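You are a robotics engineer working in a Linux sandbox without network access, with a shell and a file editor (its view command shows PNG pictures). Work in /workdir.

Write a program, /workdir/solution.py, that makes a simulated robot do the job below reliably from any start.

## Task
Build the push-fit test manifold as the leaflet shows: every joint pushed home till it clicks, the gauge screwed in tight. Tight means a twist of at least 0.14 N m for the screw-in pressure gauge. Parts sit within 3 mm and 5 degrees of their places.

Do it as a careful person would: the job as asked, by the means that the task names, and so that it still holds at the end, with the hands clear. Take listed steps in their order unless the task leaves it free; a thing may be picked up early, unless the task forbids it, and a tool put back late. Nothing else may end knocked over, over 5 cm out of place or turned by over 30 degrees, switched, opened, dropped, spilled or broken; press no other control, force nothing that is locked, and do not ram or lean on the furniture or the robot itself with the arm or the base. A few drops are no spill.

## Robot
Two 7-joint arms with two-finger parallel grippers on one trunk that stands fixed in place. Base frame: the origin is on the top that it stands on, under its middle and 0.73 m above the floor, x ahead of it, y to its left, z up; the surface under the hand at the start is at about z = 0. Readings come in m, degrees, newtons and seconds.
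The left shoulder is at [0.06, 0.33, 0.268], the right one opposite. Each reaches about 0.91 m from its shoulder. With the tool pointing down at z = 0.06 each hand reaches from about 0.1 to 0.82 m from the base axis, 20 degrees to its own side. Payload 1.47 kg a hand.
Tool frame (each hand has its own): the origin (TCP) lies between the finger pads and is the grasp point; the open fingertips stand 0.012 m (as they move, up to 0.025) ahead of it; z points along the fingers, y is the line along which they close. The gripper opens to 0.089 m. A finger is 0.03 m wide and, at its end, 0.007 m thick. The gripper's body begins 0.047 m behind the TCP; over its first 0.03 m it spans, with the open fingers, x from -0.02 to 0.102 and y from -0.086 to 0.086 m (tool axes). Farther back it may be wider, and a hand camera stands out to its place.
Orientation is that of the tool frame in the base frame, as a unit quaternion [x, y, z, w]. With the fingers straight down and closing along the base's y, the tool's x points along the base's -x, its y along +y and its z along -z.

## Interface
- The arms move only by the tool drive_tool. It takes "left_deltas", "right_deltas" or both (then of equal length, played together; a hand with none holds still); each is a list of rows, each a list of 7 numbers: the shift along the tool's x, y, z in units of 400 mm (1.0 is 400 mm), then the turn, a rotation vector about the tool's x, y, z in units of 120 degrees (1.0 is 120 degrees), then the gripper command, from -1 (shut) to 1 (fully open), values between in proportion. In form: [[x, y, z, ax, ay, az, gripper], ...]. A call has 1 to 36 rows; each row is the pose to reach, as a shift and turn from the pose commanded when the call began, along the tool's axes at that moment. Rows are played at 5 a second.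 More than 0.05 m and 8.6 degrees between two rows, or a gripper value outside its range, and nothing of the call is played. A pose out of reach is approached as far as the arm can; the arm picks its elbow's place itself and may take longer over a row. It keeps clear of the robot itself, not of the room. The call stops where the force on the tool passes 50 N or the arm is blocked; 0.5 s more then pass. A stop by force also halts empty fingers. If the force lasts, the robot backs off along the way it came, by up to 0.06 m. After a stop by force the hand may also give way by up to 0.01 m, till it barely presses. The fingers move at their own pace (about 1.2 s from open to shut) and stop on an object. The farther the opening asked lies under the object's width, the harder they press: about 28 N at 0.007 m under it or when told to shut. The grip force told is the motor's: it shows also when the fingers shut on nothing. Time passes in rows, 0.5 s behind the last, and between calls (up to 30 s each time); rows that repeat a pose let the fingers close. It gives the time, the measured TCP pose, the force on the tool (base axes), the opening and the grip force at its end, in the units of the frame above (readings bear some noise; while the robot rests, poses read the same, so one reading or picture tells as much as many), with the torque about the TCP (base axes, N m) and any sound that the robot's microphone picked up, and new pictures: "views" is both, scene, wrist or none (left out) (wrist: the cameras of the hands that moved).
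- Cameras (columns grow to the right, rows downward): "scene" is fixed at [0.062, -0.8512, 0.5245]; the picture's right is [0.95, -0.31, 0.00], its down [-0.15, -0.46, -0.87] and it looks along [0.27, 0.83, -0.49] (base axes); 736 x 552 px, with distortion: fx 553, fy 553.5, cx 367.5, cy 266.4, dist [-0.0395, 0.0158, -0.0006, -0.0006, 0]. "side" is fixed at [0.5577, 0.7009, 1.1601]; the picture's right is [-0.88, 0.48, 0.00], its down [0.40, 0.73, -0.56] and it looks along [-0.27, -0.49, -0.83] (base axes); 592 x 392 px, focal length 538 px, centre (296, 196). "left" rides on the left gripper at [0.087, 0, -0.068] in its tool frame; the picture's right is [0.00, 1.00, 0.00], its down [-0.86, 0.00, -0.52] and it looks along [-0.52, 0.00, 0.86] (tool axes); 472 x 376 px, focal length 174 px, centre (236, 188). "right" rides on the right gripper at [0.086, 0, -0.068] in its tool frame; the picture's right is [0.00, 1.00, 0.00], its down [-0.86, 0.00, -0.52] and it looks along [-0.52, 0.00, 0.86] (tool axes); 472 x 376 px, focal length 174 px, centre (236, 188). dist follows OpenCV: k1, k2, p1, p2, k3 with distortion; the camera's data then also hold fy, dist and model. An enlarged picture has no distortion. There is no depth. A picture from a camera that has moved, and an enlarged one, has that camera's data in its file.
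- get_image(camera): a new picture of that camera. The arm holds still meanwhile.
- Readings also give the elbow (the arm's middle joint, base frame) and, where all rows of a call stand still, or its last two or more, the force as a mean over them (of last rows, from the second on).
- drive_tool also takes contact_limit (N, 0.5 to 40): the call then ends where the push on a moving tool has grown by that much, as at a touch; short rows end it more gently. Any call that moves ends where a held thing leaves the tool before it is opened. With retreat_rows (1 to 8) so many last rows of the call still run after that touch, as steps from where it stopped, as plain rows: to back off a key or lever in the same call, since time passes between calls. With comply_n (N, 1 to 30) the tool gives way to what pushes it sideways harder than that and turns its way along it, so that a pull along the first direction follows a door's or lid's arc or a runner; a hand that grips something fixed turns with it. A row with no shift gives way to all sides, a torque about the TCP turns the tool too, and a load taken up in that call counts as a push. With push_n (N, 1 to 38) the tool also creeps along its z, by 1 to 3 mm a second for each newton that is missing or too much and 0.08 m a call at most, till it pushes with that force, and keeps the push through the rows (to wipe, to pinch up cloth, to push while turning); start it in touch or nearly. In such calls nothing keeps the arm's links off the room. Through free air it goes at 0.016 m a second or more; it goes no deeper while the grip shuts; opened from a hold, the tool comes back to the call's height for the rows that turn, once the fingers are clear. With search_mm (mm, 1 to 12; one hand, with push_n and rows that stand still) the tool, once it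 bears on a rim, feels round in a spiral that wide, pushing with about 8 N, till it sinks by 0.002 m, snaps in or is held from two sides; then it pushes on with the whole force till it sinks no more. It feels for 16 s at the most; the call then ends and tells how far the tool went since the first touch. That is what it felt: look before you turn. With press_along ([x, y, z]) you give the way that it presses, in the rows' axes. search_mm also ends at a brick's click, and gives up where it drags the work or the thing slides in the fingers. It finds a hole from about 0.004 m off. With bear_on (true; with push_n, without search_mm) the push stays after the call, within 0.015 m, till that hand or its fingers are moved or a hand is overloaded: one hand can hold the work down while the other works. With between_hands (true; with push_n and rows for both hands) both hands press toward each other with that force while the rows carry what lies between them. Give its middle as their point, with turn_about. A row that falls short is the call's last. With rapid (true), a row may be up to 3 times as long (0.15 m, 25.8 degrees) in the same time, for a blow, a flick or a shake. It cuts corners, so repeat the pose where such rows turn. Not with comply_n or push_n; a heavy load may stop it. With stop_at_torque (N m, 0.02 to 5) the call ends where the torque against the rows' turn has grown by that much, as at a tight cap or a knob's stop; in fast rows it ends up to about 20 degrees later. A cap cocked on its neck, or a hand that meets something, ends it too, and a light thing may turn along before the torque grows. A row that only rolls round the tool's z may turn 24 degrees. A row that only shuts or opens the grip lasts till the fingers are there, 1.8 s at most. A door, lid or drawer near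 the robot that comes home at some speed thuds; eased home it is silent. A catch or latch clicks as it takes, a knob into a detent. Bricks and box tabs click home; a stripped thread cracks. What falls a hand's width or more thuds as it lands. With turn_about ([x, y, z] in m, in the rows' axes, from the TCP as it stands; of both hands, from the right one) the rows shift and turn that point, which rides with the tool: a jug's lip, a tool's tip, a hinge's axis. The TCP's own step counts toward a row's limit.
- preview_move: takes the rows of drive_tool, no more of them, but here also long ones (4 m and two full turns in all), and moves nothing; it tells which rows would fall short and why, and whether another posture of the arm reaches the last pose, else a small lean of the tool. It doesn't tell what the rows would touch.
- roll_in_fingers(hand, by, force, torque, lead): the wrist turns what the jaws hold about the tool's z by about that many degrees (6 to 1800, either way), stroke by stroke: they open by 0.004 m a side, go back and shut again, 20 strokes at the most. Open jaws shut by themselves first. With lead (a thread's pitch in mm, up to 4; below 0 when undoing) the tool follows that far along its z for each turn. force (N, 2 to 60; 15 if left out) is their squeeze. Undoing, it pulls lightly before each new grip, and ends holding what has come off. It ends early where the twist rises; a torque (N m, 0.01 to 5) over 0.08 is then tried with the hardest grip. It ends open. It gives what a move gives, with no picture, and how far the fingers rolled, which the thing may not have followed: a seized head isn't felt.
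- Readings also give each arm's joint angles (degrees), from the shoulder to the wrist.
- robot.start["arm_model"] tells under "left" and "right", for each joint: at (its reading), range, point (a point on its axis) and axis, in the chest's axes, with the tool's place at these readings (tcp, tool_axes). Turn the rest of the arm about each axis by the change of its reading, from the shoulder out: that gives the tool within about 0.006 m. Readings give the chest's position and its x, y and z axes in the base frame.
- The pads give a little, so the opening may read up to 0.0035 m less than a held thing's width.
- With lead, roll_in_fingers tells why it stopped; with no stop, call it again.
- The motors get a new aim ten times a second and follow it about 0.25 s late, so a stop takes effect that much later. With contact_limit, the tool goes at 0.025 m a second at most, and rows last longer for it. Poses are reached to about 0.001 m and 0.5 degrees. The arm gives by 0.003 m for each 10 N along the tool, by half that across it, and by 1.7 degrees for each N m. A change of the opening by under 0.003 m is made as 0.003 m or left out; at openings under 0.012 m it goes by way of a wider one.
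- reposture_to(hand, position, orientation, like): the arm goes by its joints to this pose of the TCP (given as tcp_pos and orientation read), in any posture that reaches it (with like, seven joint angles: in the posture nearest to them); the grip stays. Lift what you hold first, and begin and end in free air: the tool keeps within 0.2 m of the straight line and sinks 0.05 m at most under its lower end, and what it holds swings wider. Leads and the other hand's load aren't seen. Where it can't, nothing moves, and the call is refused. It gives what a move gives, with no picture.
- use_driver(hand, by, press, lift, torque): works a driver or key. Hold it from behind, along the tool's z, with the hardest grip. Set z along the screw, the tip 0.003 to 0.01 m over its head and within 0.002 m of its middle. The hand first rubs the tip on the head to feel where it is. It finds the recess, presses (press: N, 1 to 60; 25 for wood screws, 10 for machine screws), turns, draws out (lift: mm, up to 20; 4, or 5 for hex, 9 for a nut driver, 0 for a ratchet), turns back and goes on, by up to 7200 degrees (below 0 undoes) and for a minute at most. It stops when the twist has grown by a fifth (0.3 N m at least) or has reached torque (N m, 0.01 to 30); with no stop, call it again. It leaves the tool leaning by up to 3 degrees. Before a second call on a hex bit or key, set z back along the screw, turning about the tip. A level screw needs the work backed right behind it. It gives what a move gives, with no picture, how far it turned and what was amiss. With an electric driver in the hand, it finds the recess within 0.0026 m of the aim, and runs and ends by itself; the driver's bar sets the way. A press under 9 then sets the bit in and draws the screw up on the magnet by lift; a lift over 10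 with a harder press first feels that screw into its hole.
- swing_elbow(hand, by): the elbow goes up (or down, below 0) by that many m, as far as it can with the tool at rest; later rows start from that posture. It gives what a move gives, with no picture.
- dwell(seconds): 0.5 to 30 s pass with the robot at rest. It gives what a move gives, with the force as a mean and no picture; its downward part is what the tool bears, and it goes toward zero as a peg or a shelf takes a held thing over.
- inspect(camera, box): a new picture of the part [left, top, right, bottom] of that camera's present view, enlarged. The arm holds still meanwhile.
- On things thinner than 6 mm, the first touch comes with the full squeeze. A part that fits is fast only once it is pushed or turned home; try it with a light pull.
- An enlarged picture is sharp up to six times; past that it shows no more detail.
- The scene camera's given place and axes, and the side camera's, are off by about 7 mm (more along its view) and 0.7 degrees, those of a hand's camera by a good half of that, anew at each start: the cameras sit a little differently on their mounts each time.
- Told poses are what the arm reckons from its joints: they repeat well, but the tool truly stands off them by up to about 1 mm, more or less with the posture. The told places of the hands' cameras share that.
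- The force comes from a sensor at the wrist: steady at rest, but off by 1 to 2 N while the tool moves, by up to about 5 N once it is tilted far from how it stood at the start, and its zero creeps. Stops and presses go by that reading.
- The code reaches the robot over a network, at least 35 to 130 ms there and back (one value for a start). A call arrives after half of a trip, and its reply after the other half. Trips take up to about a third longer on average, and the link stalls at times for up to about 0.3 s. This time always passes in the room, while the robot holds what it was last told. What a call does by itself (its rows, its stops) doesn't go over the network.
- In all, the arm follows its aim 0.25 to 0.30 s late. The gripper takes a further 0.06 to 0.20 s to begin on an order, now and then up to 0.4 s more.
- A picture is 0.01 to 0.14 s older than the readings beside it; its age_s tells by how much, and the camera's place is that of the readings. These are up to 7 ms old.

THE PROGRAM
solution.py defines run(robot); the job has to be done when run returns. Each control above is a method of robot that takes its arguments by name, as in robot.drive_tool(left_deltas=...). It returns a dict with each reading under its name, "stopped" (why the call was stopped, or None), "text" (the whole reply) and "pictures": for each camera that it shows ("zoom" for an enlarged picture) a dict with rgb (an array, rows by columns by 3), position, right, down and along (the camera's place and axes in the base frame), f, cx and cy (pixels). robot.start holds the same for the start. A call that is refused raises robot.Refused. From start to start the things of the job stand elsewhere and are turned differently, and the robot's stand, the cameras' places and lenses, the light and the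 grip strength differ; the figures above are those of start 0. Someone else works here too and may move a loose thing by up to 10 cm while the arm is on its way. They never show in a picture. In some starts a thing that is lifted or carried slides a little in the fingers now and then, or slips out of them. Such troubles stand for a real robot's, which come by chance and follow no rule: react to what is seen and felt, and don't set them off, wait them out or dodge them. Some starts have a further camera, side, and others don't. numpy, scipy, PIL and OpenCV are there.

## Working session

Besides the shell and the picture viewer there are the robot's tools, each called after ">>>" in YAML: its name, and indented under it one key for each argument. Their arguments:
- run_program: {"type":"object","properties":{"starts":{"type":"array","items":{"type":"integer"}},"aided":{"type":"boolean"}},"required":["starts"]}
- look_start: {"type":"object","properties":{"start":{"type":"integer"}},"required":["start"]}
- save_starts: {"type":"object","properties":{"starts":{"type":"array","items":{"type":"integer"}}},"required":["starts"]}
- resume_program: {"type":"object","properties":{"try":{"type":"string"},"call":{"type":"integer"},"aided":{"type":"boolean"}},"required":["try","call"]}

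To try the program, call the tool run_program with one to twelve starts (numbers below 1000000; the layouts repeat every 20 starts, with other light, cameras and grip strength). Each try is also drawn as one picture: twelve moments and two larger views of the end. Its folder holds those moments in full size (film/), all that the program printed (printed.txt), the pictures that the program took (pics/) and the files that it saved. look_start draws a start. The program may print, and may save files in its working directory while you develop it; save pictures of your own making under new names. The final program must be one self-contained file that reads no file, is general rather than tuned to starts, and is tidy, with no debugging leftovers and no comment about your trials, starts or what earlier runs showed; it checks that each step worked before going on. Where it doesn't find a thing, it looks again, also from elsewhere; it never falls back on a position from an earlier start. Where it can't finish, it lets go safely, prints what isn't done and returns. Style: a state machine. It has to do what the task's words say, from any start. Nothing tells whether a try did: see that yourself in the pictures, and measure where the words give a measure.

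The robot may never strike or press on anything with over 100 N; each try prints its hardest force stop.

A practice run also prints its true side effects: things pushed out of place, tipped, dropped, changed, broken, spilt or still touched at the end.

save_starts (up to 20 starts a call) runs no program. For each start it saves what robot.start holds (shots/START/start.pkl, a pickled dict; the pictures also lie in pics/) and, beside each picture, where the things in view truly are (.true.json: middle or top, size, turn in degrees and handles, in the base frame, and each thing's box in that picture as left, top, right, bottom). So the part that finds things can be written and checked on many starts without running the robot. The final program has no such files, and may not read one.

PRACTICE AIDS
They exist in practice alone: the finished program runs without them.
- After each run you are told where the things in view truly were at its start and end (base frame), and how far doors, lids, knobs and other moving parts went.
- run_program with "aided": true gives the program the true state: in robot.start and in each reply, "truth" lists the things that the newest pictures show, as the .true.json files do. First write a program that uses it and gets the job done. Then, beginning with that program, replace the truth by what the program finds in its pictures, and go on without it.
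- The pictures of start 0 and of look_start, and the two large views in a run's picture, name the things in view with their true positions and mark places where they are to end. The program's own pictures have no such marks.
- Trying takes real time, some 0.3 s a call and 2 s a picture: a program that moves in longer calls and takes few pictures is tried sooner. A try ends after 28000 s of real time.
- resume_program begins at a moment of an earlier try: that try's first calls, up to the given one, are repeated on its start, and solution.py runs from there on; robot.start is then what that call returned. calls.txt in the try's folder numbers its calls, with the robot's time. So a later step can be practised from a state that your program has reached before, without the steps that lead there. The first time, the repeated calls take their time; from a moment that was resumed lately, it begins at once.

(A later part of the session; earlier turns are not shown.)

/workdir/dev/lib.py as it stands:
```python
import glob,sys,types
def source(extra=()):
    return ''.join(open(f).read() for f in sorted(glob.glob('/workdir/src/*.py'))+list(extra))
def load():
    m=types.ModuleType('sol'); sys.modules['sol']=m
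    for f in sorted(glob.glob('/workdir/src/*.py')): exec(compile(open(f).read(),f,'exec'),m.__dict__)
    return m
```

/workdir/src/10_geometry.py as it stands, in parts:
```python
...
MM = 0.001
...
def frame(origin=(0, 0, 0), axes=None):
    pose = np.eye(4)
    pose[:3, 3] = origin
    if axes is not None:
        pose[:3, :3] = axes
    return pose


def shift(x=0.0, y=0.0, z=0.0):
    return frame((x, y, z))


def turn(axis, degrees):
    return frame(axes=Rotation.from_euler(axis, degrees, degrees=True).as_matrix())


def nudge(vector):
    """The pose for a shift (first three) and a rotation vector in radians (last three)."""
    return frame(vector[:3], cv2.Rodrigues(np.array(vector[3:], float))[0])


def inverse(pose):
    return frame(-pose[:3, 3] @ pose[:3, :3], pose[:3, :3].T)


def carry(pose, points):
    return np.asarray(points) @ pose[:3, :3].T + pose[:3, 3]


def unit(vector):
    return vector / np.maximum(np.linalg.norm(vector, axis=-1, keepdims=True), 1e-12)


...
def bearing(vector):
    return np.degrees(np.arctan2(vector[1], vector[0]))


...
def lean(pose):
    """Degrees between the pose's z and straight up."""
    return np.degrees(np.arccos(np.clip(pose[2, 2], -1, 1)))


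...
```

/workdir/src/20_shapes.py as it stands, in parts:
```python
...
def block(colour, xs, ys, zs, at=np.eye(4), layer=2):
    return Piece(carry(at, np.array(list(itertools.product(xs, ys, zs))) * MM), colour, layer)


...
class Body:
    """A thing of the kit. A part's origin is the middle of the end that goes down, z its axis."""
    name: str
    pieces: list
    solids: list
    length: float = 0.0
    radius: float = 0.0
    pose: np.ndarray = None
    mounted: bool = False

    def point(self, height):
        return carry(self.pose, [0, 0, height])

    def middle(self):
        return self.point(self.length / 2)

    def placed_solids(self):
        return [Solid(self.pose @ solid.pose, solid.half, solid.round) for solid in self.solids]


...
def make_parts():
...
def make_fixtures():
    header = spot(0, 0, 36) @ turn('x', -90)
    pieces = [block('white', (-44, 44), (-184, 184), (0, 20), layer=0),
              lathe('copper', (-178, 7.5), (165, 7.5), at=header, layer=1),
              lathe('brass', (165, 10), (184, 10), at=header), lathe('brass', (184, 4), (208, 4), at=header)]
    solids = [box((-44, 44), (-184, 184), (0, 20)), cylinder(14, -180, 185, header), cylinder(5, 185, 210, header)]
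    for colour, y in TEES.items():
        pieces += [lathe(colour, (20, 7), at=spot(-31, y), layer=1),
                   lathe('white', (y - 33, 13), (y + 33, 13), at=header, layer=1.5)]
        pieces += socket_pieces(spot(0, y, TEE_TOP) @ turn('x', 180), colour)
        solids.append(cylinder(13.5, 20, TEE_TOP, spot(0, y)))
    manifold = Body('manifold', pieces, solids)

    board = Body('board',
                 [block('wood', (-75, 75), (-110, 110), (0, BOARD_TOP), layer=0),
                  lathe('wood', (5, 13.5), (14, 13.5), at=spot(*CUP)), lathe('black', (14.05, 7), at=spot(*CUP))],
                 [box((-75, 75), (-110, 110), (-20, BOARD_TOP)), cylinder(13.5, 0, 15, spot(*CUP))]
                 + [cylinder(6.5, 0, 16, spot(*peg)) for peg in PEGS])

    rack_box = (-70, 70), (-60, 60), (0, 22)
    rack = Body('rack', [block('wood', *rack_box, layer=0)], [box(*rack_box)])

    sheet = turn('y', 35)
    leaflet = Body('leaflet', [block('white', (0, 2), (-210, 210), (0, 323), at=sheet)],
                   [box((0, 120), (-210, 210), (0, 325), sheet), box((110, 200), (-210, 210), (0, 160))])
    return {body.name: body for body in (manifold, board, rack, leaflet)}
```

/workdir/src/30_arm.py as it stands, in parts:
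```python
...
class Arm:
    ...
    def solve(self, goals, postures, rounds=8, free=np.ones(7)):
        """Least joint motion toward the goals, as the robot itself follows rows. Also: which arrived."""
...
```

>>> run_program:
  starts: [20,31,32,38]
  aided: true

```text
start 20: the program ran to its end; ended at 5 s after 12 calls; force stops 0; side effects: none; picture: runs/009_start20/film.png
truly, at the start (base frame, m): red-taped copper pipe middle [0.345, 0.385, 0.07], turned -90.0 degrees; blue-taped copper pipe middle [0.345, 0.325, 0.043], turned -90.0 degrees; green-taped copper pipe middle [0.265, 0.385, 0.055], turned -90.0 degrees; push-fit gauge fitting middle [0.376, -0.017, 0.013], turned -160.0 degrees; screw-in pressure gauge middle [0.425, -0.101, 0.022], turned -178.0 degrees; push-fit relief valve middle [0.221, -0.437, 0.012], turned -83.0 degrees; push-fit shut-off valve middle [0.388, -0.221, 0.016], turned 93.0 degrees; yellow-taped copper pipe middle [0.384, 0.142, 0.008], turned -45.0 degrees; push-fit stop end middle [0.091, -0.231, 0.016], turned -59.0 degrees; leaflet middle [0.551, 0.174, 0.133], turned -84.0 degrees
truly, at the end (base frame, m): red-taped copper pipe middle [0.345, 0.385, 0.07], turned -90.0 degrees; blue-taped copper pipe middle [0.345, 0.325, 0.043], turned -90.0 degrees; green-taped copper pipe middle [0.265, 0.385, 0.055], turned -90.0 degrees; push-fit gauge fitting middle [0.376, -0.017, 0.013], turned -160.0 degrees; screw-in pressure gauge middle [0.425, -0.101, 0.022], turned -178.0 degrees; push-fit relief valve middle [0.221, -0.437, 0.012], turned -83.0 degrees; push-fit shut-off valve middle [0.388, -0.221, 0.016], turned 93.0 degrees; yellow-taped copper pipe middle [0.384, 0.142, 0.008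], turned -45.0 degrees; push-fit stop end middle [0.091, -0.231, 0.016], turned -59.0 degrees; leaflet middle [0.551, 0.174, 0.133], turned -84.0 degrees
right [   5.  -25.    0.  106.    3.  111. -164.] [   7.  -26.   -2.  106.    3.  111. -163.] 1.6 [-0.1 -0.4  0.3] None
left [   5.  -25.    0.  106.    3.  111. -164.] [   7.  -26.   -1.  106.    3.  111. -163.] 2.3 [-0.1  0.1 -0.4] None

start 31: the program ran to its end; ended at 10 s after 12 calls; force stops 0; side effects: none; picture: runs/009_start31/film.png
truly, at the start (base frame, m): red-taped copper pipe middle [0.295, 0.335, 0.07], turned -90.0 degrees; blue-taped copper pipe middle [0.295, 0.275, 0.043], turned -90.0 degrees; green-taped copper pipe middle [0.215, 0.335, 0.055], turned -90.0 degrees; push-fit gauge fitting middle [0.266, -0.334, 0.018], turned 36.0 degrees; screw-in pressure gauge middle [0.293, -0.145, 0.022], turned 46.0 degrees; push-fit relief valve middle [0.035, -0.164, 0.012], turned -167.0 degrees; push-fit shut-off valve middle [0.331, 0.154, 0.011], turned 73.0 degrees; yellow-taped copper pipe middle [0.3, 0.418, 0.008], turned 141.0 degrees; push-fit stop end middle [0.134, -0.067, 0.016], turned 14.0 degrees; leaflet middle [0.465, 0.074, 0.133], turned -91.0 degrees
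truly, at the end (base frame, m): red-taped copper pipe middle [0.295, 0.335, 0.07], turned -90.0 degrees; blue-taped copper pipe middle [0.295, 0.275, 0.043], turned -90.0 degrees; green-taped copper pipe middle [0.215, 0.335, 0.055], turned -90.0 degrees; push-fit gauge fitting middle [0.266, -0.334, 0.018], turned 36.0 degrees; screw-in pressure gauge middle [0.293, -0.145, 0.022], turned 46.0 degrees; push-fit relief valve middle [0.035, -0.164, 0.012], turned -167.0 degrees; push-fit shut-off valve middle [0.331, 0.154, 0.011], turned 73.0 degrees; yellow-taped copper pipe middle [0.3, 0.418, 0.008], turned 141.0 degrees; push-fit stop end middle [0.134, -0.067, 0.016], turned 14.0 degrees; leaflet middle [0.465, 0.074, 0.133], turned -91.0 degrees
right [   5.  -25.    0.  106.    3.  111. -164.] [   7.  -26.   -2.  106.    3.  111. -163.] 1.8 [-0.4 -0.1  0.1] None
left [   5.  -25.    0.  106.    3.  111. -164.] [   8.  -25.   -2.  106.    3.  111. -163.] 7.0 [ 0.4 -0.3 -0.3] None

start 32: the program ran to its end; ended at 5 s after 12 calls; force stops 0; side effects: none; picture: runs/009_start32/film.png
truly, at the start (base frame, m): red-taped copper pipe middle [0.295, 0.435, 0.07], turned -90.0 degrees; blue-taped copper pipe middle [0.295, 0.375, 0.043], turned -90.0 degrees; green-taped copper pipe middle [0.215, 0.435, 0.055], turned -90.0 degrees; push-fit gauge fitting middle [0.156, -0.094, 0.013], turned -92.0 degrees; screw-in pressure gauge middle [0.036, -0.186, 0.022], turned -167.0 degrees; push-fit relief valve middle [0.331, -0.297, 0.018], turned 131.0 degrees; push-fit shut-off valve middle [0.214, -0.195, 0.019], turned 114.0 degrees; yellow-taped copper pipe middle [0.275, 0.166, 0.008], turned -13.0 degrees; push-fit stop end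 middle [0.192, -0.269, 0.021], turned 43.0 degrees; leaflet middle [0.524, 0.1, 0.133], turned -90.0 degrees
truly, at the end (base frame, m): red-taped copper pipe middle [0.295, 0.435, 0.07], turned -90.0 degrees; blue-taped copper pipe middle [0.295, 0.375, 0.043], turned -90.0 degrees; green-taped copper pipe middle [0.215, 0.435, 0.055], turned -90.0 degrees; push-fit gauge fitting middle [0.156, -0.094, 0.013], turned -92.0 degrees; screw-in pressure gauge middle [0.036, -0.186, 0.022], turned -167.0 degrees; push-fit relief valve middle [0.331, -0.297, 0.018], turned 131.0 degrees; push-fit shut-off valve middle [0.214, -0.195, 0.019], turned 114.0 degrees; yellow-taped copper pipe middle [0.275, 0.166, 0.008], turned -13.0 degrees; push-fit stop end middle [0.192, -0.269, 0.021], turned 43.0 degrees; leaflet middle [0.524, 0.1, 0.133], turned -90.0 degrees
right [   5.  -25.    0.  106.    3.  111. -164.] [   7.  -26.   -1.  106.    3.  110. -163.] 1.6 [-0.9 -0.7 -0.3] None
left [   5.  -25.    0.  106.    3.  111. -164.] [   7.  -25.   -1.  106.    3.  111. -163.] 2.4 [ 0.4 -0.  -0.5] None

start 38: the program ran to its end; ended at 5 s after 12 calls; force stops 0; side effects: none; picture: runs/009_start38/film.png
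truly, at the start (base frame, m): red-taped copper pipe middle [0.295, 0.235, 0.07], turned -90.0 degrees; blue-taped copper pipe middle [0.295, 0.175, 0.043], turned -90.0 degrees; green-taped copper pipe middle [0.215, 0.235, 0.055], turned -90.0 degrees; push-fit gauge fitting middle [0.369, -0.27, 0.013], turned -91.0 degrees; screw-in pressure gauge middle [0.082, -0.089, 0.022], turned 165.0 degrees; push-fit relief valve middle [0.062, -0.479, 0.012], turned -153.0 degrees; push-fit shut-off valve middle [0.361, -0.096, 0.011], turned -51.0 degrees; yellow-taped copper pipe middle [0.348, 0.054, 0.008], turned -144.0 degrees; push-fit stop end middle [0.289, -0.403, 0.021], turned 37.0 degrees; leaflet middle [0.524, -0.1, 0.133], turned -90.0 degrees
truly, at the end (base frame, m): red-taped copper pipe middle [0.295, 0.235, 0.07], turned -90.0 degrees; blue-taped copper pipe middle [0.295, 0.175, 0.043], turned -90.0 degrees; green-taped copper pipe middle [0.215, 0.235, 0.055], turned -90.0 degrees; push-fit gauge fitting middle [0.369, -0.27, 0.013], turned -91.0 degrees; screw-in pressure gauge middle [0.082, -0.089, 0.022], turned 165.0 degrees; push-fit relief valve middle [0.062, -0.479, 0.012], turned -153.0 degrees; push-fit shut-off valve middle [0.361, -0.096, 0.011], turned -51.0 degrees; yellow-taped copper pipe middle [0.348, 0.054, 0.008], turned -144.0 degrees; push-fit stop end middle [0.289, -0.403, 0.021], turned 37.0 degrees; leaflet middle [0.524, -0.1, 0.133], turned -90.0 degrees
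right [   5.  -25.    0.  106.    3.  111. -164.] [   7.  -25.   -1.  106.    3.  111. -163.] 2.2 [ 0.4  0.2 -0.2] None
left [   5.  -25.    0.  106.    3.  111. -164.] [   7.  -25.   -1.  106.    3.  111. -163.] 1.9 [0.2 0.6 0.3] None
```

```bash
cd /workdir; ls -la --time-style=full-iso runs/*/survey.pkl runs/*/solution.py | tail -12
```

```text
-rw-r--r-- 1 agent agent    3533 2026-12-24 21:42:01.478790846 +0000 runs/005_start0/solution.py
-rw-r--r-- 1 agent agent    4403 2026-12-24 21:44:43.401897784 +0000 runs/006_start0/solution.py
-rw-r--r-- 1 agent agent    6149 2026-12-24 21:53:17.219485962 +0000 runs/007_start0/solution.py
-rw-r--r-- 1 agent agent    6461 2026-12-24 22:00:54.190898190 +0000 runs/008_start0/solution.py
-rw-r--r-- 1 agent agent   22308 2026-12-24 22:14:20.260653651 +0000 runs/009_start20/solution.py
-rw-r--r-- 1 agent agent 5331523 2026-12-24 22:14:32.111951507 +0000 runs/009_start20/survey.pkl
-rw-r--r-- 1 agent agent   22308 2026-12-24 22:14:21.105441448 +0000 runs/009_start31/solution.py
-rw-r--r-- 1 agent agent 5331518 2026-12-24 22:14:35.574013674 +0000 runs/009_start31/survey.pkl
-rw-r--r-- 1 agent agent   22308 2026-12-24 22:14:20.103602414 +0000 runs/009_start32/solution.py
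-rw-r--r-- 1 agent agent 5331517 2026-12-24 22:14:31.445686808 +0000 runs/009_start32/survey.pkl
-rw-r--r-- 1 agent agent   22308 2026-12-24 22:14:20.545687297 +0000 runs/009_start38/solution.py
-rw-r--r-- 1 agent agent 5331532 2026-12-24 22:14:30.453686852 +0000 runs/009_start38/survey.pkl
```

```bash
cd /workdir && python - <<'EOF'
import pickle,cv2,numpy as np
rows=[]
for n in (20,31,32,38):
    P=pickle.load(open(f'runs/009_start{n}/survey.pkl','rb'))
    row=[]
    for c in P[::-1]:
        t=c['tiles']
        if n==20: print([(z['rgb'].shape,z['f'],z['cx'],z['cy'],z['box']) for z in t],c['f'],c['cx'],c['cy'],list(c))
        g=[]
        for z in t:
            b=z['box']; w=c['rgb'][b[1]:b[3],b[0]:b[2]].astype(float); zz=cv2.resize(z['rgb'],w.shape[1::-1],interpolation=cv2.INTER_AREA).astype(float)
            g.append(np.round(np.median(zz/np.maximum(w,1),axis=(0,1)),3).tolist())
        print(n,g)
        im=np.hstack([np.vstack([t[0]['rgb'],t[1]['rgb']]),np.vstack([t[2]['rgb'],t[3]['rgb']])])
        row+=[cv2.resize(im,(560,446),interpolation=cv2.INTER_AREA)]
    row+=[cv2.resize(P[0]['rgb'],(560,446))]
    rows.append(np.hstack(row))
cv2.imwrite('view/a.png',np.vstack(rows)[:,:,::-1])
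EOF
```

```text
[((376, 472, 3), 526.8, 472.0, 539.0, [80, 10, 236, 134]), ((376, 472, 3), 526.8, 472.0, 163.8, [80, 134, 236, 258]), ((376, 472, 3), 526.8, 0.0, 539.0, [236, 10, 392, 134]), ((376, 472, 3), 526.8, 0.0, 163.8, [236, 134, 392, 258])] 174.1 236.0 188.0 ['position', 'right', 'down', 'along', 'f', 'cx', 'cy', 'age_s', 'rgb', 'tiles', 'cam', 'reading']
20 [[0.95, 0.951, 0.952], [1.062, 1.062, 1.062], [0.912, 0.914, 0.915], [1.123, 1.12, 1.118]]
[((376, 472, 3), 526.8, 472.0, 539.0, [80, 10, 236, 134]), ((376, 472, 3), 526.8, 472.0, 163.8, [80, 134, 236, 258]), ((376, 472, 3), 526.8, 0.0, 539.0, [236, 10, 392, 134]), ((376, 472, 3), 526.8, 0.0, 163.8, [236, 134, 392, 258])] 174.1 236.0 188.0 ['position', 'right', 'down', 'along', 'f', 'cx', 'cy', 'age_s', 'rgb', 'tiles', 'cam', 'reading']
20 [[0.989, 0.99, 0.992], [0.857, 0.859, 0.86], [0.975, 0.974, 0.977], [0.909, 0.911, 0.912]]
31 [[1.138, 1.135, 1.133], [0.956, 0.957, 0.957], [0.976, 0.975, 0.976], [1.04, 1.041, 1.04]]
31 [[0.977, 0.978, 0.978], [0.894, 0.895, 0.895], [0.931, 0.934, 0.934], [1.076, 1.074, 1.073]]
32 [[1.022, 1.024, 1.024], [0.926, 0.927, 0.926], [0.94, 0.94, 0.939], [1.016, 1.016, 1.014]]
32 [[1.069, 1.069, 1.067], [1.017, 1.015, 1.015], [1.012, 1.011, 1.013], [1.068, 1.068, 1.066]]
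38 [[1.108, 1.106, 1.104], [1.062, 1.061, 1.06], [1.052, 1.051, 1.049], [1.063, 1.064, 1.065]]
38 [[1.0, 1.0, 1.0], [0.856, 0.858, 0.86], [1.017, 1.016, 1.016], [0.965, 0.966, 0.968]]
```

View /workdir/view/a.png

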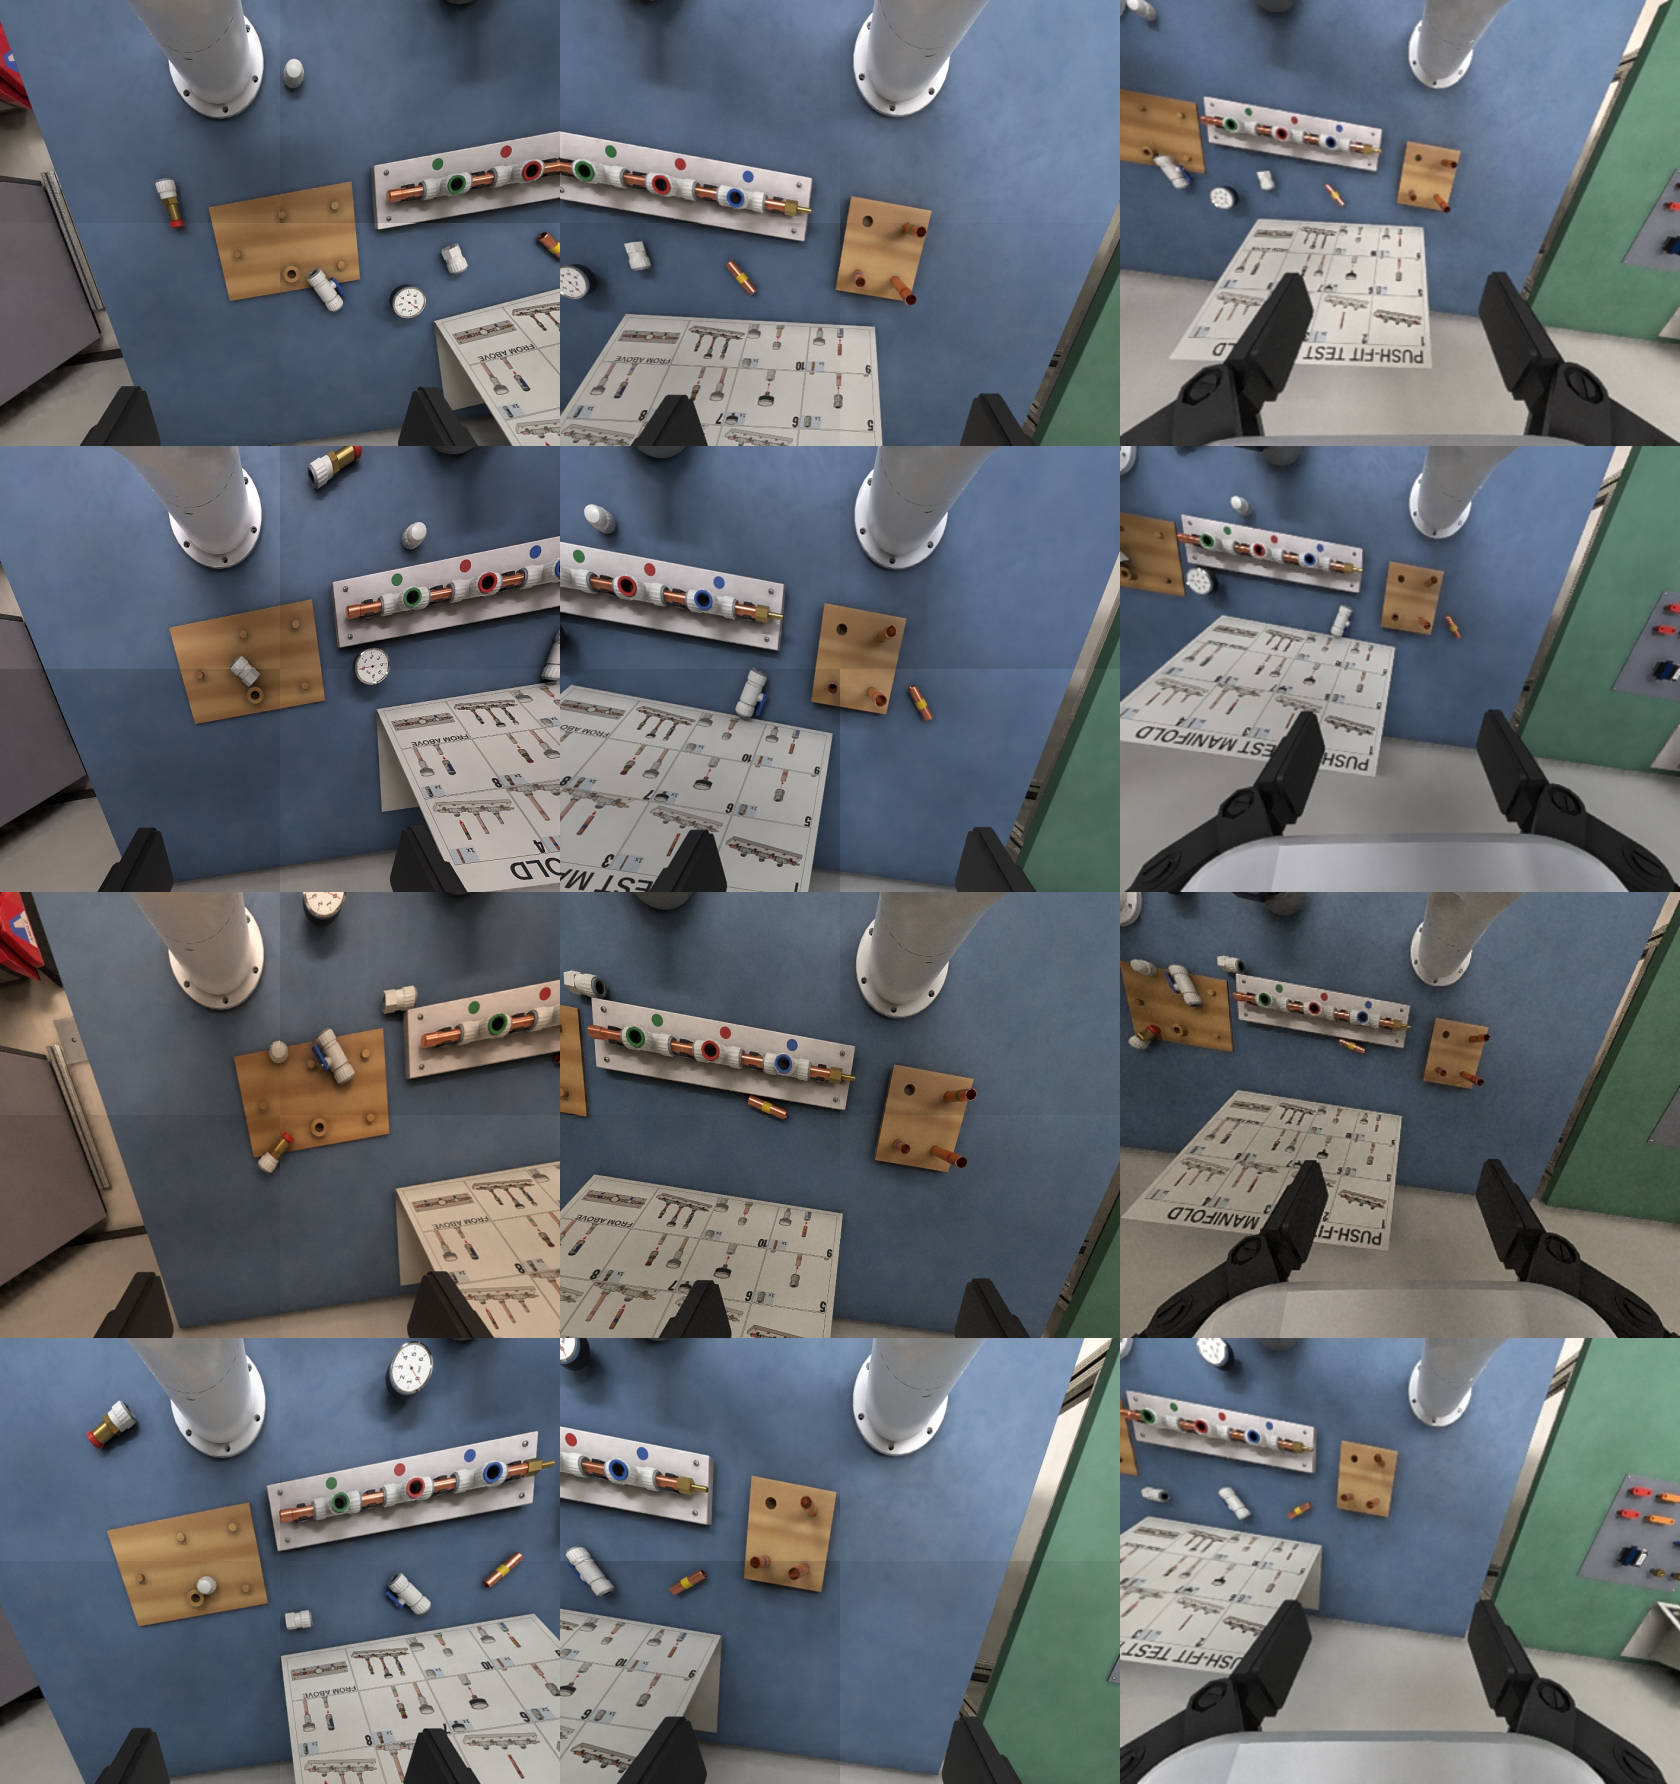

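```bash
cd /workdir && cat > dev/c2.py <<'EOF'
import pickle,cv2,numpy as np,json,glob
np.set_printoptions(precision=2,suppress=True,linewidth=200)
def ch(px):
    px=px.reshape(-1,3).astype(float)+2; m=np.median(np.log(px),0); return np.array([m[0]-m[1],m[2]-m[1],m.mean()])
def at(c,p,k=2):
    d=np.array(p)-c['position']; z=d@c['along']; u=int(c['cx']+c['f']*(d@c['right'])/z); v=int(c['cy']+c['f']*(d@c['down'])/z)
    if not(k<u<472-k and k<v<300): return np.full(3,np.nan)
    return ch(c['rgb'][v-k:v+k+1,u-k:u+k+1])
for n,M,L in ((20,(.265,.05),(.551,.174)),(31,(.215,0),(.465,.074)),(32,(.215,.1),(.524,.1)),(38,(.215,-.1),(.524,-.1))):
    for c in pickle.load(open(f'runs/009_start{n}/survey.pkl','rb')):
        g=ch(c['rgb'][345:372,190:280]); t=ch(c['rgb'][20:230,100:370]); f=ch(c['rgb'][250:275,110:125])
        pl=at(c,[M[0]-.03,M[1]+.045,.02]); wd=at(c,[M[0]+.04,M[1]-.33 if c['cam']=='right' else M[1]+.3,.01],4); lf=at(c,[L[0]-.06,L[1],.05],8)
        print(n,c['cam'][0],'grip',g,'table',t-g,'plate',pl-g,'leaf',lf-g,'wood',wd-g,'finger',f-g)
EOF
python dev/c2.py
```

```text
20 l grip [ 0.04 -0.05  5.08] table [-0.18  0.2  -0.34] plate [0.02 0.05 0.23] leaf [-0.01  0.02  0.24] wood [ 0.24 -0.34 -0.24] finger [-0.    0.03 -0.97]
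20 r grip [ 0.05 -0.01  4.88] table [-0.15  0.12 -0.34] plate [ 0.   -0.    0.37] leaf [-0.02 -0.03  0.29] wood [ 0.27 -0.43 -0.36] finger [ 0.01 -0.04 -0.04]
31 l grip [0.   0.02 5.  ] table [-0.14  0.12 -0.37] plate [ 0.04 -0.02  0.3 ] leaf [ 0.02 -0.05  0.23] wood [ 0.27 -0.41 -0.42] finger [ 0.02 -0.05 -0.11]
31 r grip [0.05 0.   4.8 ] table [-0.13  0.13 -0.3 ] plate [0.02 0.   0.4 ] leaf [-0.   -0.03  0.36] wood [ 0.23 -0.4  -0.59] finger [ 0.02 -0.05  0.12]
32 l grip [ 0.04 -0.07  4.87] table [-0.14  0.15 -0.44] plate [0.05 0.01 0.2 ] leaf [ 0.01 -0.02  0.13] wood [ 0.28 -0.37 -0.44] finger [ 0.02 -0.04  0.07]
32 r grip [ 0.14 -0.13  4.97] table [-0.09  0.15 -0.48] plate [0.01 0.01 0.19] leaf [-0.01 -0.01  0.14] wood [ 0.27 -0.41 -0.51] finger [ 0.02 -0.04 -0.07]
38 l grip [ 0.   -0.01  5.1 ] table [-0.18  0.14 -0.41] plate [0.03 0.   0.28] leaf [ 0.   -0.03  0.2 ] wood [ 0.24 -0.39 -0.3 ] finger [-0.    0.01 -1.27]
38 r grip [0.02 0.   5.  ] table [-0.19  0.13 -0.43] plate [ 0.01 -0.01  0.29] leaf [-0.01 -0.03  0.21] wood [ 0.26 -0.45 -0.37] finger [ 0.   -0.04 -0.07]
```

```bash
cd /workdir && cat > src/40_vision.py <<'EOF'


# ---------------------------------------------------------------------------
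# Seeing: colours, painting the shapes into a picture, matching and fitting
# ---------------------------------------------------------------------------

# Per colour: mean and spread of (log red/green, log blue/green, log brightness) after white balance.
COLOURS = {
    'table':  ((-0.15, 0.16, 4.55), (0.05, 0.05, 0.45)),
    'white':  ((0.00, 0.00, 5.00), (0.04, 0.04, 0.40)),
    'grey':   ((-0.02, 0.04, 4.35), (0.04, 0.04, 0.30)),
    'black':  ((0.00, 0.00, 3.55), (0.08, 0.08, 0.35)),
    'wood':   ((0.27, -0.36, 4.60), (0.05, 0.08, 0.30)),
    'copper': ((0.42, -0.25, 4.50), (0.13, 0.10, 0.50)),
    'brass':  ((0.17, -0.50, 4.40), (0.07, 0.18, 0.50)),
    'red':    ((0.85, 0.00, 4.20), (0.22, 0.10, 0.40)),
    'green':  ((-0.50, -0.30, 4.30), (0.20, 0.12, 0.40)),
    'blue':   ((-0.33, 0.45, 4.30), (0.12, 0.14, 0.40)),
    'yellow': ((0.15, -1.00, 4.60), (0.08, 0.30, 0.40))}
NAMES = list(COLOURS) + ['chrome', 'hidden']
AKIN = {'white': {'grey': 0.6}, 'grey': {'white': 0.4, 'black': 0.5, 'table': 0.2}, 'black': {'grey': 0.3},
        'table': {'black': 0.7, 'grey': 0.7}, 'wood': {'brass': 0.5, 'copper': 0.2},
        'copper': {'wood': 0.3, 'red': 0.3}, 'brass': {'yellow': 0.7, 'wood': 0.3}, 'yellow': {'brass': 0.5},
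        'chrome': {'white': 0.8, 'grey': 0.8, 'black': 0.8, 'table': 0.4, 'wood': 0.4}}


def tones(rgb):
    """(log red/green, log blue/green, log brightness) of each pixel."""
    red, green, blue = cv2.split(np.log(np.asarray(rgb, np.float32) + 8))
    return cv2.merge([red - green, blue - green, (red + green + blue) / 3])


@dataclass
class Lens:
    """What has been learned about one camera."""
    correction: np.ndarray = field(default_factory=lambda: np.eye(4))
    white: np.ndarray = field(default_factory=lambda: np.zeros(3, np.float32))
    table: np.ndarray = field(default_factory=lambda: np.array(COLOURS['table'][0]))

    def balance(self, rgb):
        """Takes white from the pale things in a wide picture and the table from its commonest colour."""
        seen = tones(cv2.blur(rgb, (3, 3)))
        rows, columns = seen.shape[:2]
        housing = np.median(seen[-30:-4, columns // 2 - 45:columns // 2 + 45], axis=(0, 1))
        bench = seen[:int(0.62 * rows), columns // 6:-columns // 6].reshape(-1, 3)
        table = np.median(bench, 0)
        for radius in (0.15, 0.08, 0.08):
            table = np.median(bench[np.linalg.norm(bench[:, :2] - table[:2], axis=1) < radius], 0)
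        pale = bench[(np.linalg.norm(bench[:, :2] - housing[:2], axis=1) < 0.12) & (bench[:, 2] > table[2] + 0.35)]
        self.white[:2] = (np.median(pale, 0) if len(pale) > 200 else housing)[:2]
        self.table[:2] = (table - self.white)[:2]


class View:
    """A picture with its camera. Pixel coordinates count from the first pixel's middle."""

    def __init__(self, tone, told, lens, focal, centre, scenery=(), swivel=np.eye(4)):
        self.tone, self.told, self.lens, self.swivel = tone, told, lens, swivel
        self.focal, self.centre, self.scenery = focal, np.asarray(centre, float), list(scenery)
        self._shares = None

    @classmethod
    def of(cls, picture, lens, scenery=()):
        told = frame(picture['position'], np.transpose([picture[axis] for axis in ('right', 'down', 'along')]))
        return cls(tones(picture['rgb']) - lens.white, told, lens, picture['f'],
                   (picture['cx'] - 0.5, picture['cy'] - 0.5), scenery)

    @property
    def pose(self):
        return self.told @ self.lens.correction @ self.swivel

    @property
    def size(self):
        return np.array(self.tone.shape[1::-1])

    def project(self, points):
        local = carry(inverse(self.pose), points)
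        return self.centre + self.focal * local[..., :2] / np.maximum(local[..., 2:], 1e-3)

    def shows(self, point, border=0):
        pixel = self.project(point)
        return bool(((pixel >= border) & (pixel < self.size - border)).all())

    def at_height(self, pixel, height):
        """Where the pixel's ray meets the level plane."""
        pose = self.pose
        ray = pose[:3, :3] @ np.r_[(pixel - self.centre) / self.focal, 1]
        return pose[:3, 3] + ray * (height - pose[2, 3]) / min(ray[2], -0.05)

    def grain(self, point):
        """Metres per pixel at the point."""
        return carry(inverse(self.pose), point)[2] / self.focal

    def facing(self, point, half, grain):
        """The part of this view round a point, as a camera turned toward it would show it."""
        toward = carry(inverse(self.told @ self.lens.correction), point)
        right = unit(np.cross((0, 1, 0), toward))
        swivel = frame(axes=np.transpose([right, np.cross(unit(toward), right), unit(toward)]))
        focal, middle = np.linalg.norm(toward) / grain, int(half / grain)
        inner = np.array([[self.focal, 0, self.centre[0]], [0, self.focal, self.centre[1]], [0, 0, 1]])
        outer = np.array([[focal, 0, middle], [0, focal, middle], [0, 0, 1]])
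        warp = inner @ (inverse(self.swivel) @ swivel)[:3, :3] @ np.linalg.inv(outer)
        blur = max(1, int(round(grain / self.grain(point))))
        tone = cv2.warpPerspective(cv2.blur(self.tone, (blur | 1, blur | 1)), warp, (2 * middle + 1,) * 2,
                                   flags=cv2.INTER_LINEAR | cv2.WARP_INVERSE_MAP, borderValue=(0, 0, -9))
        return View(tone, self.told, self.lens, focal, (middle, middle), self.scenery, swivel)

    def valid(self):
        return self.tone[..., 2] > 1.5

    def shares(self):
        """For each of NAMES, how well each pixel passes for that colour, from 0 to 1."""
        if self._shares is None:
            smooth = cv2.GaussianBlur(self.tone, (0, 0), 0.7)
            odds = {}
            for name, (mean, spread) in COLOURS.items():
                apart = (smooth - np.float32(self.lens.table if name == 'table' else mean)) / np.float32(spread)
                odds[name] = (1 + (apart * apart).sum(-1) / 6) ** -4.5 / float(np.prod(spread)) ** 0.7
            total = sum(odds.values()) + 0.02
            self._shares = np.array([
                (odds.get(name, 0) + sum(share * odds[other] for other, share in AKIN.get(name, {}).items())) / total
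                for name in NAMES], np.float32)
        return self._shares


def paint(view, bodies):
    """Paints the bodies from far to near. Gives each pixel's index into the strokes (-1: none), and the
    strokes as (body, piece, the outline's corners in the body's frame, the same in pixels)."""
    camera, strokes = inverse(view.pose), []
    for body in bodies:
        to_camera = camera @ body.pose
        for piece in body.pieces:
            corners, local = piece.corners, carry(to_camera, piece.corners)
            ahead = local[:, 2] > 0.01
            if not ahead.any():
                continue
            distance = np.linalg.norm(local.mean(0))
            if not ahead.all():
                front, back = local[ahead, None], local[None, ~ahead]
                cuts = front + (back - front) * (front[..., 2:] - 0.01) / (front[..., 2:] - back[..., 2:])
                local = np.vstack([local[ahead], cuts.reshape(-1, 3)])
                corners = carry(inverse(to_camera), local)
            pixels = view.centre + view.focal * local[:, :2] / local[:, 2:]
            if (pixels.max(0) < 0).any() or (pixels.min(0) > view.size).any():
                continue
            hull = cv2.convexHull(pixels.astype(np.float32), returnPoints=False)[:, 0]
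            strokes.append(((body.front, piece.layer, -distance), (body, piece, corners[hull], pixels[hull])))
    strokes = [stroke for _, stroke in sorted(strokes, key=lambda entry: entry[0])]
    canvas = np.full(view.tone.shape[:2], -1, np.int16)
    for index, (_, _, _, pixels) in enumerate(strokes):
        cv2.fillConvexPoly(canvas, np.round(np.clip(pixels, -3e4, 3e4) * 8).astype(np.int32), index, shift=3)
    return canvas, strokes


def colour_numbers(strokes):
    """Each stroke's place in NAMES; the last entry stands for the bare table."""
    return np.array([NAMES.index(piece.colour) for _, piece, _, _ in strokes] + [0])


def unexplained(view, known, slack):
    """How far each pixel differs from what the known bodies, give or take the slack in pixels, would show.
    Also: which pixels can be seen at all."""
    canvas, strokes = paint(view, list(known) + view.scenery)
    expected, shares = colour_numbers(strokes)[canvas], view.shares()
    disc = cv2.getStructuringElement(cv2.MORPH_ELLIPSE, (2 * max(1, int(round(slack))) + 1,) * 2)
    explained = np.zeros(canvas.shape, np.float32)
    for number in np.unique(expected):
        nearby = cv2.dilate((expected == number).astype(np.uint8), disc)
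        explained += nearby * (1 if NAMES[number] == 'hidden' else shares[number])
    covered = np.array([body.front > 0 for body, _, _, _ in strokes] + [False])[canvas]
    visible = view.valid() & ~covered & (expected != NAMES.index('hidden'))
    return np.clip(1 - explained, 0, 1) * visible, visible


def blobs(view, colour, known, least_area, height):
    """Places at the given height where a patch of the colour shows that the known bodies do not explain."""
    middle = view.at_height(view.size / 2, height)
    strange, _ = unexplained(view, known, 0.003 / view.grain(middle))
    mask = (strange * view.shares()[NAMES.index(colour)] > 0.4).astype(np.uint8)
    mask = cv2.morphologyEx(mask, cv2.MORPH_OPEN, np.ones((3, 3), np.uint8))
    _, _, stats, centres = cv2.connectedComponentsWithStats(mask)
    found = []
    for area, centre in zip(stats[1:, cv2.CC_STAT_AREA], centres[1:]):
        place = view.at_height(centre, height)
        if area * view.grain(place) ** 2 > least_area:
            found.append((area * view.grain(place) ** 2, place))
    return [place for _, place in sorted(found, key=lambda entry: -entry[0])]


def match(view, body, guesses, known, window, grain):
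    """Slides each guessed pose of the body over the view by up to the window.
    Gives (score, pose) for each guess, best first; a score of 1 is a perfect likeness."""
    corners = np.vstack([piece.corners for piece in body.pieces if piece.colour != 'hidden'])
    local_middle = (corners.min(0) + corners.max(0)) / 2
    middles = np.array([carry(guess, local_middle) for guess in guesses])
    half = np.linalg.norm(corners - local_middle, axis=1).max() + np.ptp(middles, axis=0).max() + 5 * grain
    wide = view.facing(middles.mean(0), half + window, grain)
    steps = int(window / grain)
    inner = wide.tone[steps:wide.size[1] - steps, steps:wide.size[0] - steps]
    narrow = View(inner, wide.told, wide.lens, wide.focal, wide.centre - steps, swivel=wide.swivel)
    strange, visible = unexplained(wide, known, max(1.0, 0.002 / grain))
    shares = wide.shares()
    own = sorted({NAMES.index(piece.colour) for piece in body.pieces} - {NAMES.index('hidden')})
    gains = {number: (shares[number] * (1.2 + 0.8 * strange) - 1) * visible for number in own}
    overflow = -np.minimum(1, sum(shares[number] for number in own if NAMES[number] not in ('black', 'chrome'))) * strange
    results = []
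    for guess, middle in zip(guesses, middles):
        canvas, strokes = paint(narrow, [Body(body.name, body.pieces, [], pose=guess)])
        painted = np.where(canvas >= 0, colour_numbers(strokes)[canvas], -1)
        shown = ((painted >= 0) & (painted != NAMES.index('hidden'))).astype(np.uint8)
        rim = cv2.dilate(shown, np.ones((9, 9), np.uint8)) * (1 - cv2.dilate((canvas >= 0).astype(np.uint8), None))
        total, weights = 1.5 * likeness(overflow, rim), 0
        scores = 0
        for number in own:
            area = painted == number
            if area.any():
                weights += np.sqrt(area.sum())
                scores = scores + np.sqrt(area.sum()) * likeness(gains[number], area)
        total = total + scores / max(weights, 1)
        row, column = np.unravel_index(total.argmax(), total.shape)
        moved = wide.at_height(wide.project(middle) + (column - steps, row - steps), middle[2]) - middle
        results.append((float(total.max()), shift(*moved) @ guess))
    return sorted(results, key=lambda result: -result[0])


def likeness(gain, area):
    """The mean gain under the area, for each way of laying the area on it."""
    return cv2.matchTemplate(np.float32(gain), np.float32(area), cv2.TM_CCORR) / max(area.sum(), 1)


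class Outline:
    """Points on a body's visible edges in one view, and the edges that the picture has across each."""

    def __init__(self, view, body, others, reach):
        self.view, self.body = view, body
        canvas, strokes = paint(view, [body] + [other for other in others if other is not body] + view.scenery)
        numbers = colour_numbers(strokes)
        points, normals, owners = [np.zeros((0, 3))], [np.zeros((0, 2))], [np.zeros(0, int)]
        for index, (owner, piece, corners, pixels) in enumerate(strokes):
            if owner is not body or piece.colour == 'hidden' or len(pixels) < 3:
                continue
            sides = np.roll(pixels, -1, 0) - pixels
            lengths = np.linalg.norm(sides, axis=1)
            ends = np.cumsum(lengths)
            along = np.arange(1.0, ends[-1], max(3.0, ends[-1] / 250))
            side = np.searchsorted(ends, along)
            share = (1 - (ends[side] - along) / lengths[side])[:, None]
            points.append(corners[side] + share * (np.roll(corners, -1, 0) - corners)[side])
            normals.append(unit(sides[side]) @ [[0, -1], [1, 0]])
            owners.append(np.full(len(side), index))
        points, normals, owners = np.vstack(points), np.vstack(normals), np.concatenate(owners)
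        pixels = view.project(carry(body.pose, points))
        inside = ((pixels > 4) & (pixels < view.size - 5)).all(1)
        points, normals, owners, pixels = points[inside], normals[inside], owners[inside], pixels[inside]
        within, beyond = (canvas[tuple(np.round(pixels + offset * normals).astype(int).T[::-1])] for offset in (-1.3, 2.2))
        same_body = np.array([owner is body for owner, _, _, _ in strokes] + [False])[beyond]
        keep = (within == owners) & (beyond < owners) & ~(same_body & (numbers[beyond] == numbers[owners]))
        keep &= view.valid()[tuple(np.round(pixels).astype(int).T[::-1])]
        self.points, self.normals, self.pixels = points[keep], normals[keep], pixels[keep]
        self.grain = view.grain(carry(body.pose, self.points).mean(0)) if keep.any() else 1.0
        self.offsets, self.evidence = self.edges(numbers[owners[keep]], int(reach / self.grain) + 4)

    def edges(self, colours, reach):
        """Along each normal: where the picture changes, and how much that looks like the end of the colour."""
        steps = np.arange(-reach - 3, reach + 4, dtype=np.float32)
        if not len(colours):
            return np.zeros((0, 1)), np.zeros((0, 1))
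        lines = self.pixels[:, None] + steps[:, None] * self.normals[:, None]
        across = self.normals[:, None] @ [[0, 1], [-1, 0]]

        def sample(image, rows=slice(None)):
            return sum(cv2.remap(image, np.float32(lines[rows] + side * across[rows]), None, cv2.INTER_LINEAR,
                                 borderMode=cv2.BORDER_REPLICATE) for side in (-1.2, 0, 1.2)) / 3

        tone = sample(self.view.tone)
        level = np.exp(tone[..., 2:] - 4.6)
        values = np.concatenate([1.5 * tone[..., :2] * level, level], -1)
        change = np.linalg.norm(values[:, 2:] - values[:, :-2], axis=-1) / 2
        before, here, after = change[:, 1:-3], change[:, 2:-2], change[:, 3:-1]
        peak = (here > before) & (here >= after) & (tone[:, 3:-3, 2] > 1.5)
        offsets = steps[3:-3] + np.where(peak, 0.5 * (after - before) / np.maximum(2 * here - before - after, 1e-6), 0)
        share = np.zeros(tone.shape[:2])
        for number in np.unique(colours):
            share[colours == number] = sample(self.view.shares()[number], colours == number)
        ending = share[:, 1:-5] * (1 - share[:, 5:-1])
        return offsets, peak * here ** 2 / (here ** 2 + 0.03 ** 2) * (0.2 + 0.8 * ending)

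    def travel(self):
        """How far each point has gone along its normal, in pixels, since the outline was taken."""
        return ((self.view.project(carry(self.body.pose, self.points)) - self.pixels) * self.normals).sum(1)

    def pull(self, width):
        """For each point the way to the edges within about the width, in metres, and how sure that is."""
        apart = (self.offsets - self.travel()[:, None]) * self.grain
        weights = self.evidence * np.exp(-0.5 * (apart / max(width, 0.7 * self.grain)) ** 2)
        total = weights.sum(1)
        return (weights * apart).sum(1) / np.maximum(total, 1e-9), total / (total + 0.12)


class Unknown:
    """A pose to be fitted: it may shift (mm) and turn (degrees) by about the given amounts in the anchor's axes."""

    def __init__(self, owner, attribute, shifts, turns, anchor=np.eye(4)):
        self.owner, self.attribute, self.anchor = owner, attribute, anchor
        self.base = inverse(anchor) @ getattr(owner, attribute)
        self.spread = np.r_[np.broadcast_to(shifts, 3) * MM, np.radians(np.broadcast_to(turns, 3))]

    def put(self, amounts):
        setattr(self.owner, self.attribute, self.anchor @ nudge(amounts * self.spread) @ self.base)


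def fit(pairs, unknowns, others, widths):
    """Moves the unknowns till the bodies' edges lie on those in the views; pairs are (view, body).
    The widths (mm) narrow the search step by step. Gives each pair's share of edge points that found an edge."""
    amounts = np.zeros((len(unknowns), 6))

    def put(values):
        for unknown, row in zip(unknowns, values):
            unknown.put(row)

    for width in np.multiply(widths, MM):
        outlines = [Outline(view, body, others, 2.5 * width) for view, body in pairs]

        def travel():
            return np.concatenate([outline.travel() * outline.grain for outline in outlines])

        slopes, here = [], travel()
        for probe in np.eye(amounts.size).reshape(-1, *amounts.shape):
            put(amounts + 0.01 * probe)
            slopes.append((travel() - here) / 0.01)
        put(amounts)
        slopes = np.transpose(slopes)
        # Neighbouring edge points err alike, so each outline counts as a few dozen measurements.
        trust = np.concatenate([np.full(len(outline.points), 30 / max(len(outline.points), 60)
                                        / max(0.25 * width, 0.6 * outline.grain, 0.12 * MM) ** 2)
                                for outline in outlines])
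        for _ in range(6):
            ways, sure = (np.concatenate(parts) for parts in zip(*(outline.pull(width) for outline in outlines)))
            weighted = slopes.T * (sure * trust)
            step = np.linalg.solve(weighted @ slopes + np.eye(amounts.size), weighted @ ways - amounts.ravel())
            amounts = amounts + step.reshape(amounts.shape)
            put(amounts)
    return [float(outline.pull(0.35 * MM)[1].sum() / max(len(outline.points), 20)) for outline in outlines]
EOF
python - <<'EOF'
import re
p='/workdir/src/20_shapes.py'; s=open(p).read()
s=s.replace("    mounted: bool = False\n","    front: int = 0      # bodies with a higher number are painted over those with a lower one\n")
s=s.replace("""    leaflet = Body('leaflet', [block('white', (0, 2), (-210, 210), (0, 323), at=sheet)],""","""    leaflet = Body('leaflet', [block('white', (0, 1), (-210, 210), (0, 110), at=sheet),
                               block('hidden', (0, 1), (-210, 210), (110, 323), at=sheet)],""")
open(p,'w').write(s)
EOF
cat > dev/viz.py <<'EOF'
import numpy as np,cv2
def rgb_of(view):
    t=view.tone; g=t[...,2]-(t[...,0]+t[...,1])/3
    return np.clip(np.exp(np.dstack([g+t[...,0],g,g+t[...,1]]))-8,0,255).astype(np.uint8)
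def overlay(S,view,bodies,others=(),scale=1,text=None):
    im=cv2.resize(rgb_of(view),None,fx=scale,fy=scale,interpolation=cv2.INTER_LINEAR)
    for b in bodies:
        o=S.Outline(view,b,list(others),0.001)
        if not len(o.points): continue
        sure=o.pull(0.00035)[1]
        for p,s in zip(o.pixels,sure):
            q=np.round((p+.5)*scale-.5).astype(int)
            im[q[1],q[0]]=(0,255,0) if s>.5 else (255,0,255)
            if scale>=2: im[q[1]:q[1]+2,q[0]:q[0]+2]=im[q[1],q[0]]
    if text: cv2.putText(im,text,(3,12),0,0.4,(255,255,0),1)
    return im
def save(path,ims,n):
    h=max(i.shape[0] for i in ims); w=max(i.shape[1] for i in ims)
    ims=[np.pad(i,((0,h-i.shape[0]),(0,w-i.shape[1]),(0,0))) for i in ims]
    while len(ims)%n: ims.append(ims[0]*0)
    cv2.imwrite(path,np.vstack([np.hstack(ims[i:i+n]) for i in range(0,len(ims),n)])[:,:,::-1])
PAL=np.array([(40,70,120),(255,255,255),(140,140,140),(0,0,0),(200,160,90),(255,110,40),(150,150,0),(255,0,0),(0,255,0),(0,0,255),(255,255,0)],np.uint8)
def classes(view): return PAL[view.shares()[:11].argmax(0)]
EOF
cat > dev/t_v1.py <<'EOF'
import sys,pickle,time; sys.path.insert(0,'/workdir/dev')
import lib,viz; S=lib.load(); globals().update(S.__dict__)
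np.set_printoptions(precision=4,suppress=True,linewidth=200)
P={c['name']:c for c in pickle.load(open('runs/007_start0/pics.pkl','rb'))}
lens=Lens(); lens.balance(pickle.load(open('runs/008_start0/pics.pkl','rb'))[6]['rgb']); print(lens)
lens.correction=nudge(np.r_[np.array([1.81,-2.04,-5.28])*MM,np.radians([.33,-.43,-.415])])
parts=make_parts(); ims=[]
for key,name,c in (('fit','gauge fitting',[.376,-.017,.013]),('valve','shut-off valve',[.388,-.221,.016]),('relief','relief valve',[.221,-.437,.012]),('gauge','gauge',[.425,-.101,.0215]),('stop','stop end',[.091,-.231,.0155])):
    b=parts[name]; vs=[View.of(P[key+s],lens) for s in ('_top','_obl')]
    t=time.time()
    if key in('gauge','stop'): gs=[shift(*c)@shift(z=-b.length/2)]
    else: gs=[shift(*c)@turn('z',a)@turn('y',90)@turn('z',r)@shift(z=-b.length/2) for a in range(0,360,10) for r in ((90,-90) if key=='valve' else (0,))]
    res=match(vs[0],b,gs,[],.015,.001); t1=time.time()-t
    b.pose=res[0][1]; flip=[r[0] for r in res if r[1][:3,2]@b.pose[:3,2]<0][:1]
    sc=fit([(v,b) for v in vs],[Unknown(b,'pose',5,(8,8,30),b.pose@shift(z=b.length/2))],[],(2,1,.5,.3))
    print(name,round(res[0][0],2),flip,b.middle(),round(lean(b.pose),1),round(bearing(b.pose[:3,2]),1),np.round(sc,2),round(t1,2),round(time.time()-t,2))
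    ims+=[viz.overlay(S,v,[b]) for v in vs]
    if key in('valve','relief'): ims.append(viz.classes(vs[0]))
viz.save('view/a.png',ims,4)
EOF
python dev/t_v1.py
```

```text
Lens(correction=array([[1., 0., 0., 0.],
       [0., 1., 0., 0.],
       [0., 0., 1., 0.],
       [0., 0., 0., 1.]]), white=array([ 0.0901, -0.0578,  0.    ], dtype=float32), table=array([-0.179 ,  0.1866,  4.55  ]))
gauge fitting 0.7 [0.6020715811673333] [ 0.3758 -0.0171  0.0139] 94.9 -161.1 [0.71 0.79] 0.15 0.48
shut-off valve 0.47 [0.20984791257141802] [ 0.3905 -0.2257  0.0165] 96.3 26.9 [0.79 0.76] 0.45 0.79
relief valve 0.46 [-0.49058079169616564] [ 0.2202 -0.4376  0.0112] 91.8 2.7 [0.74 0.73] 0.29 0.56
gauge 0.66 [] [ 0.4251 -0.1008  0.0217] 1.2 21.4 [0.71 0.71] 0.01 0.27
stop end 0.21 [] [ 0.0918 -0.2295  0.014 ] 8.0 49.4 [0.81 0.75] 0.01 0.28
```

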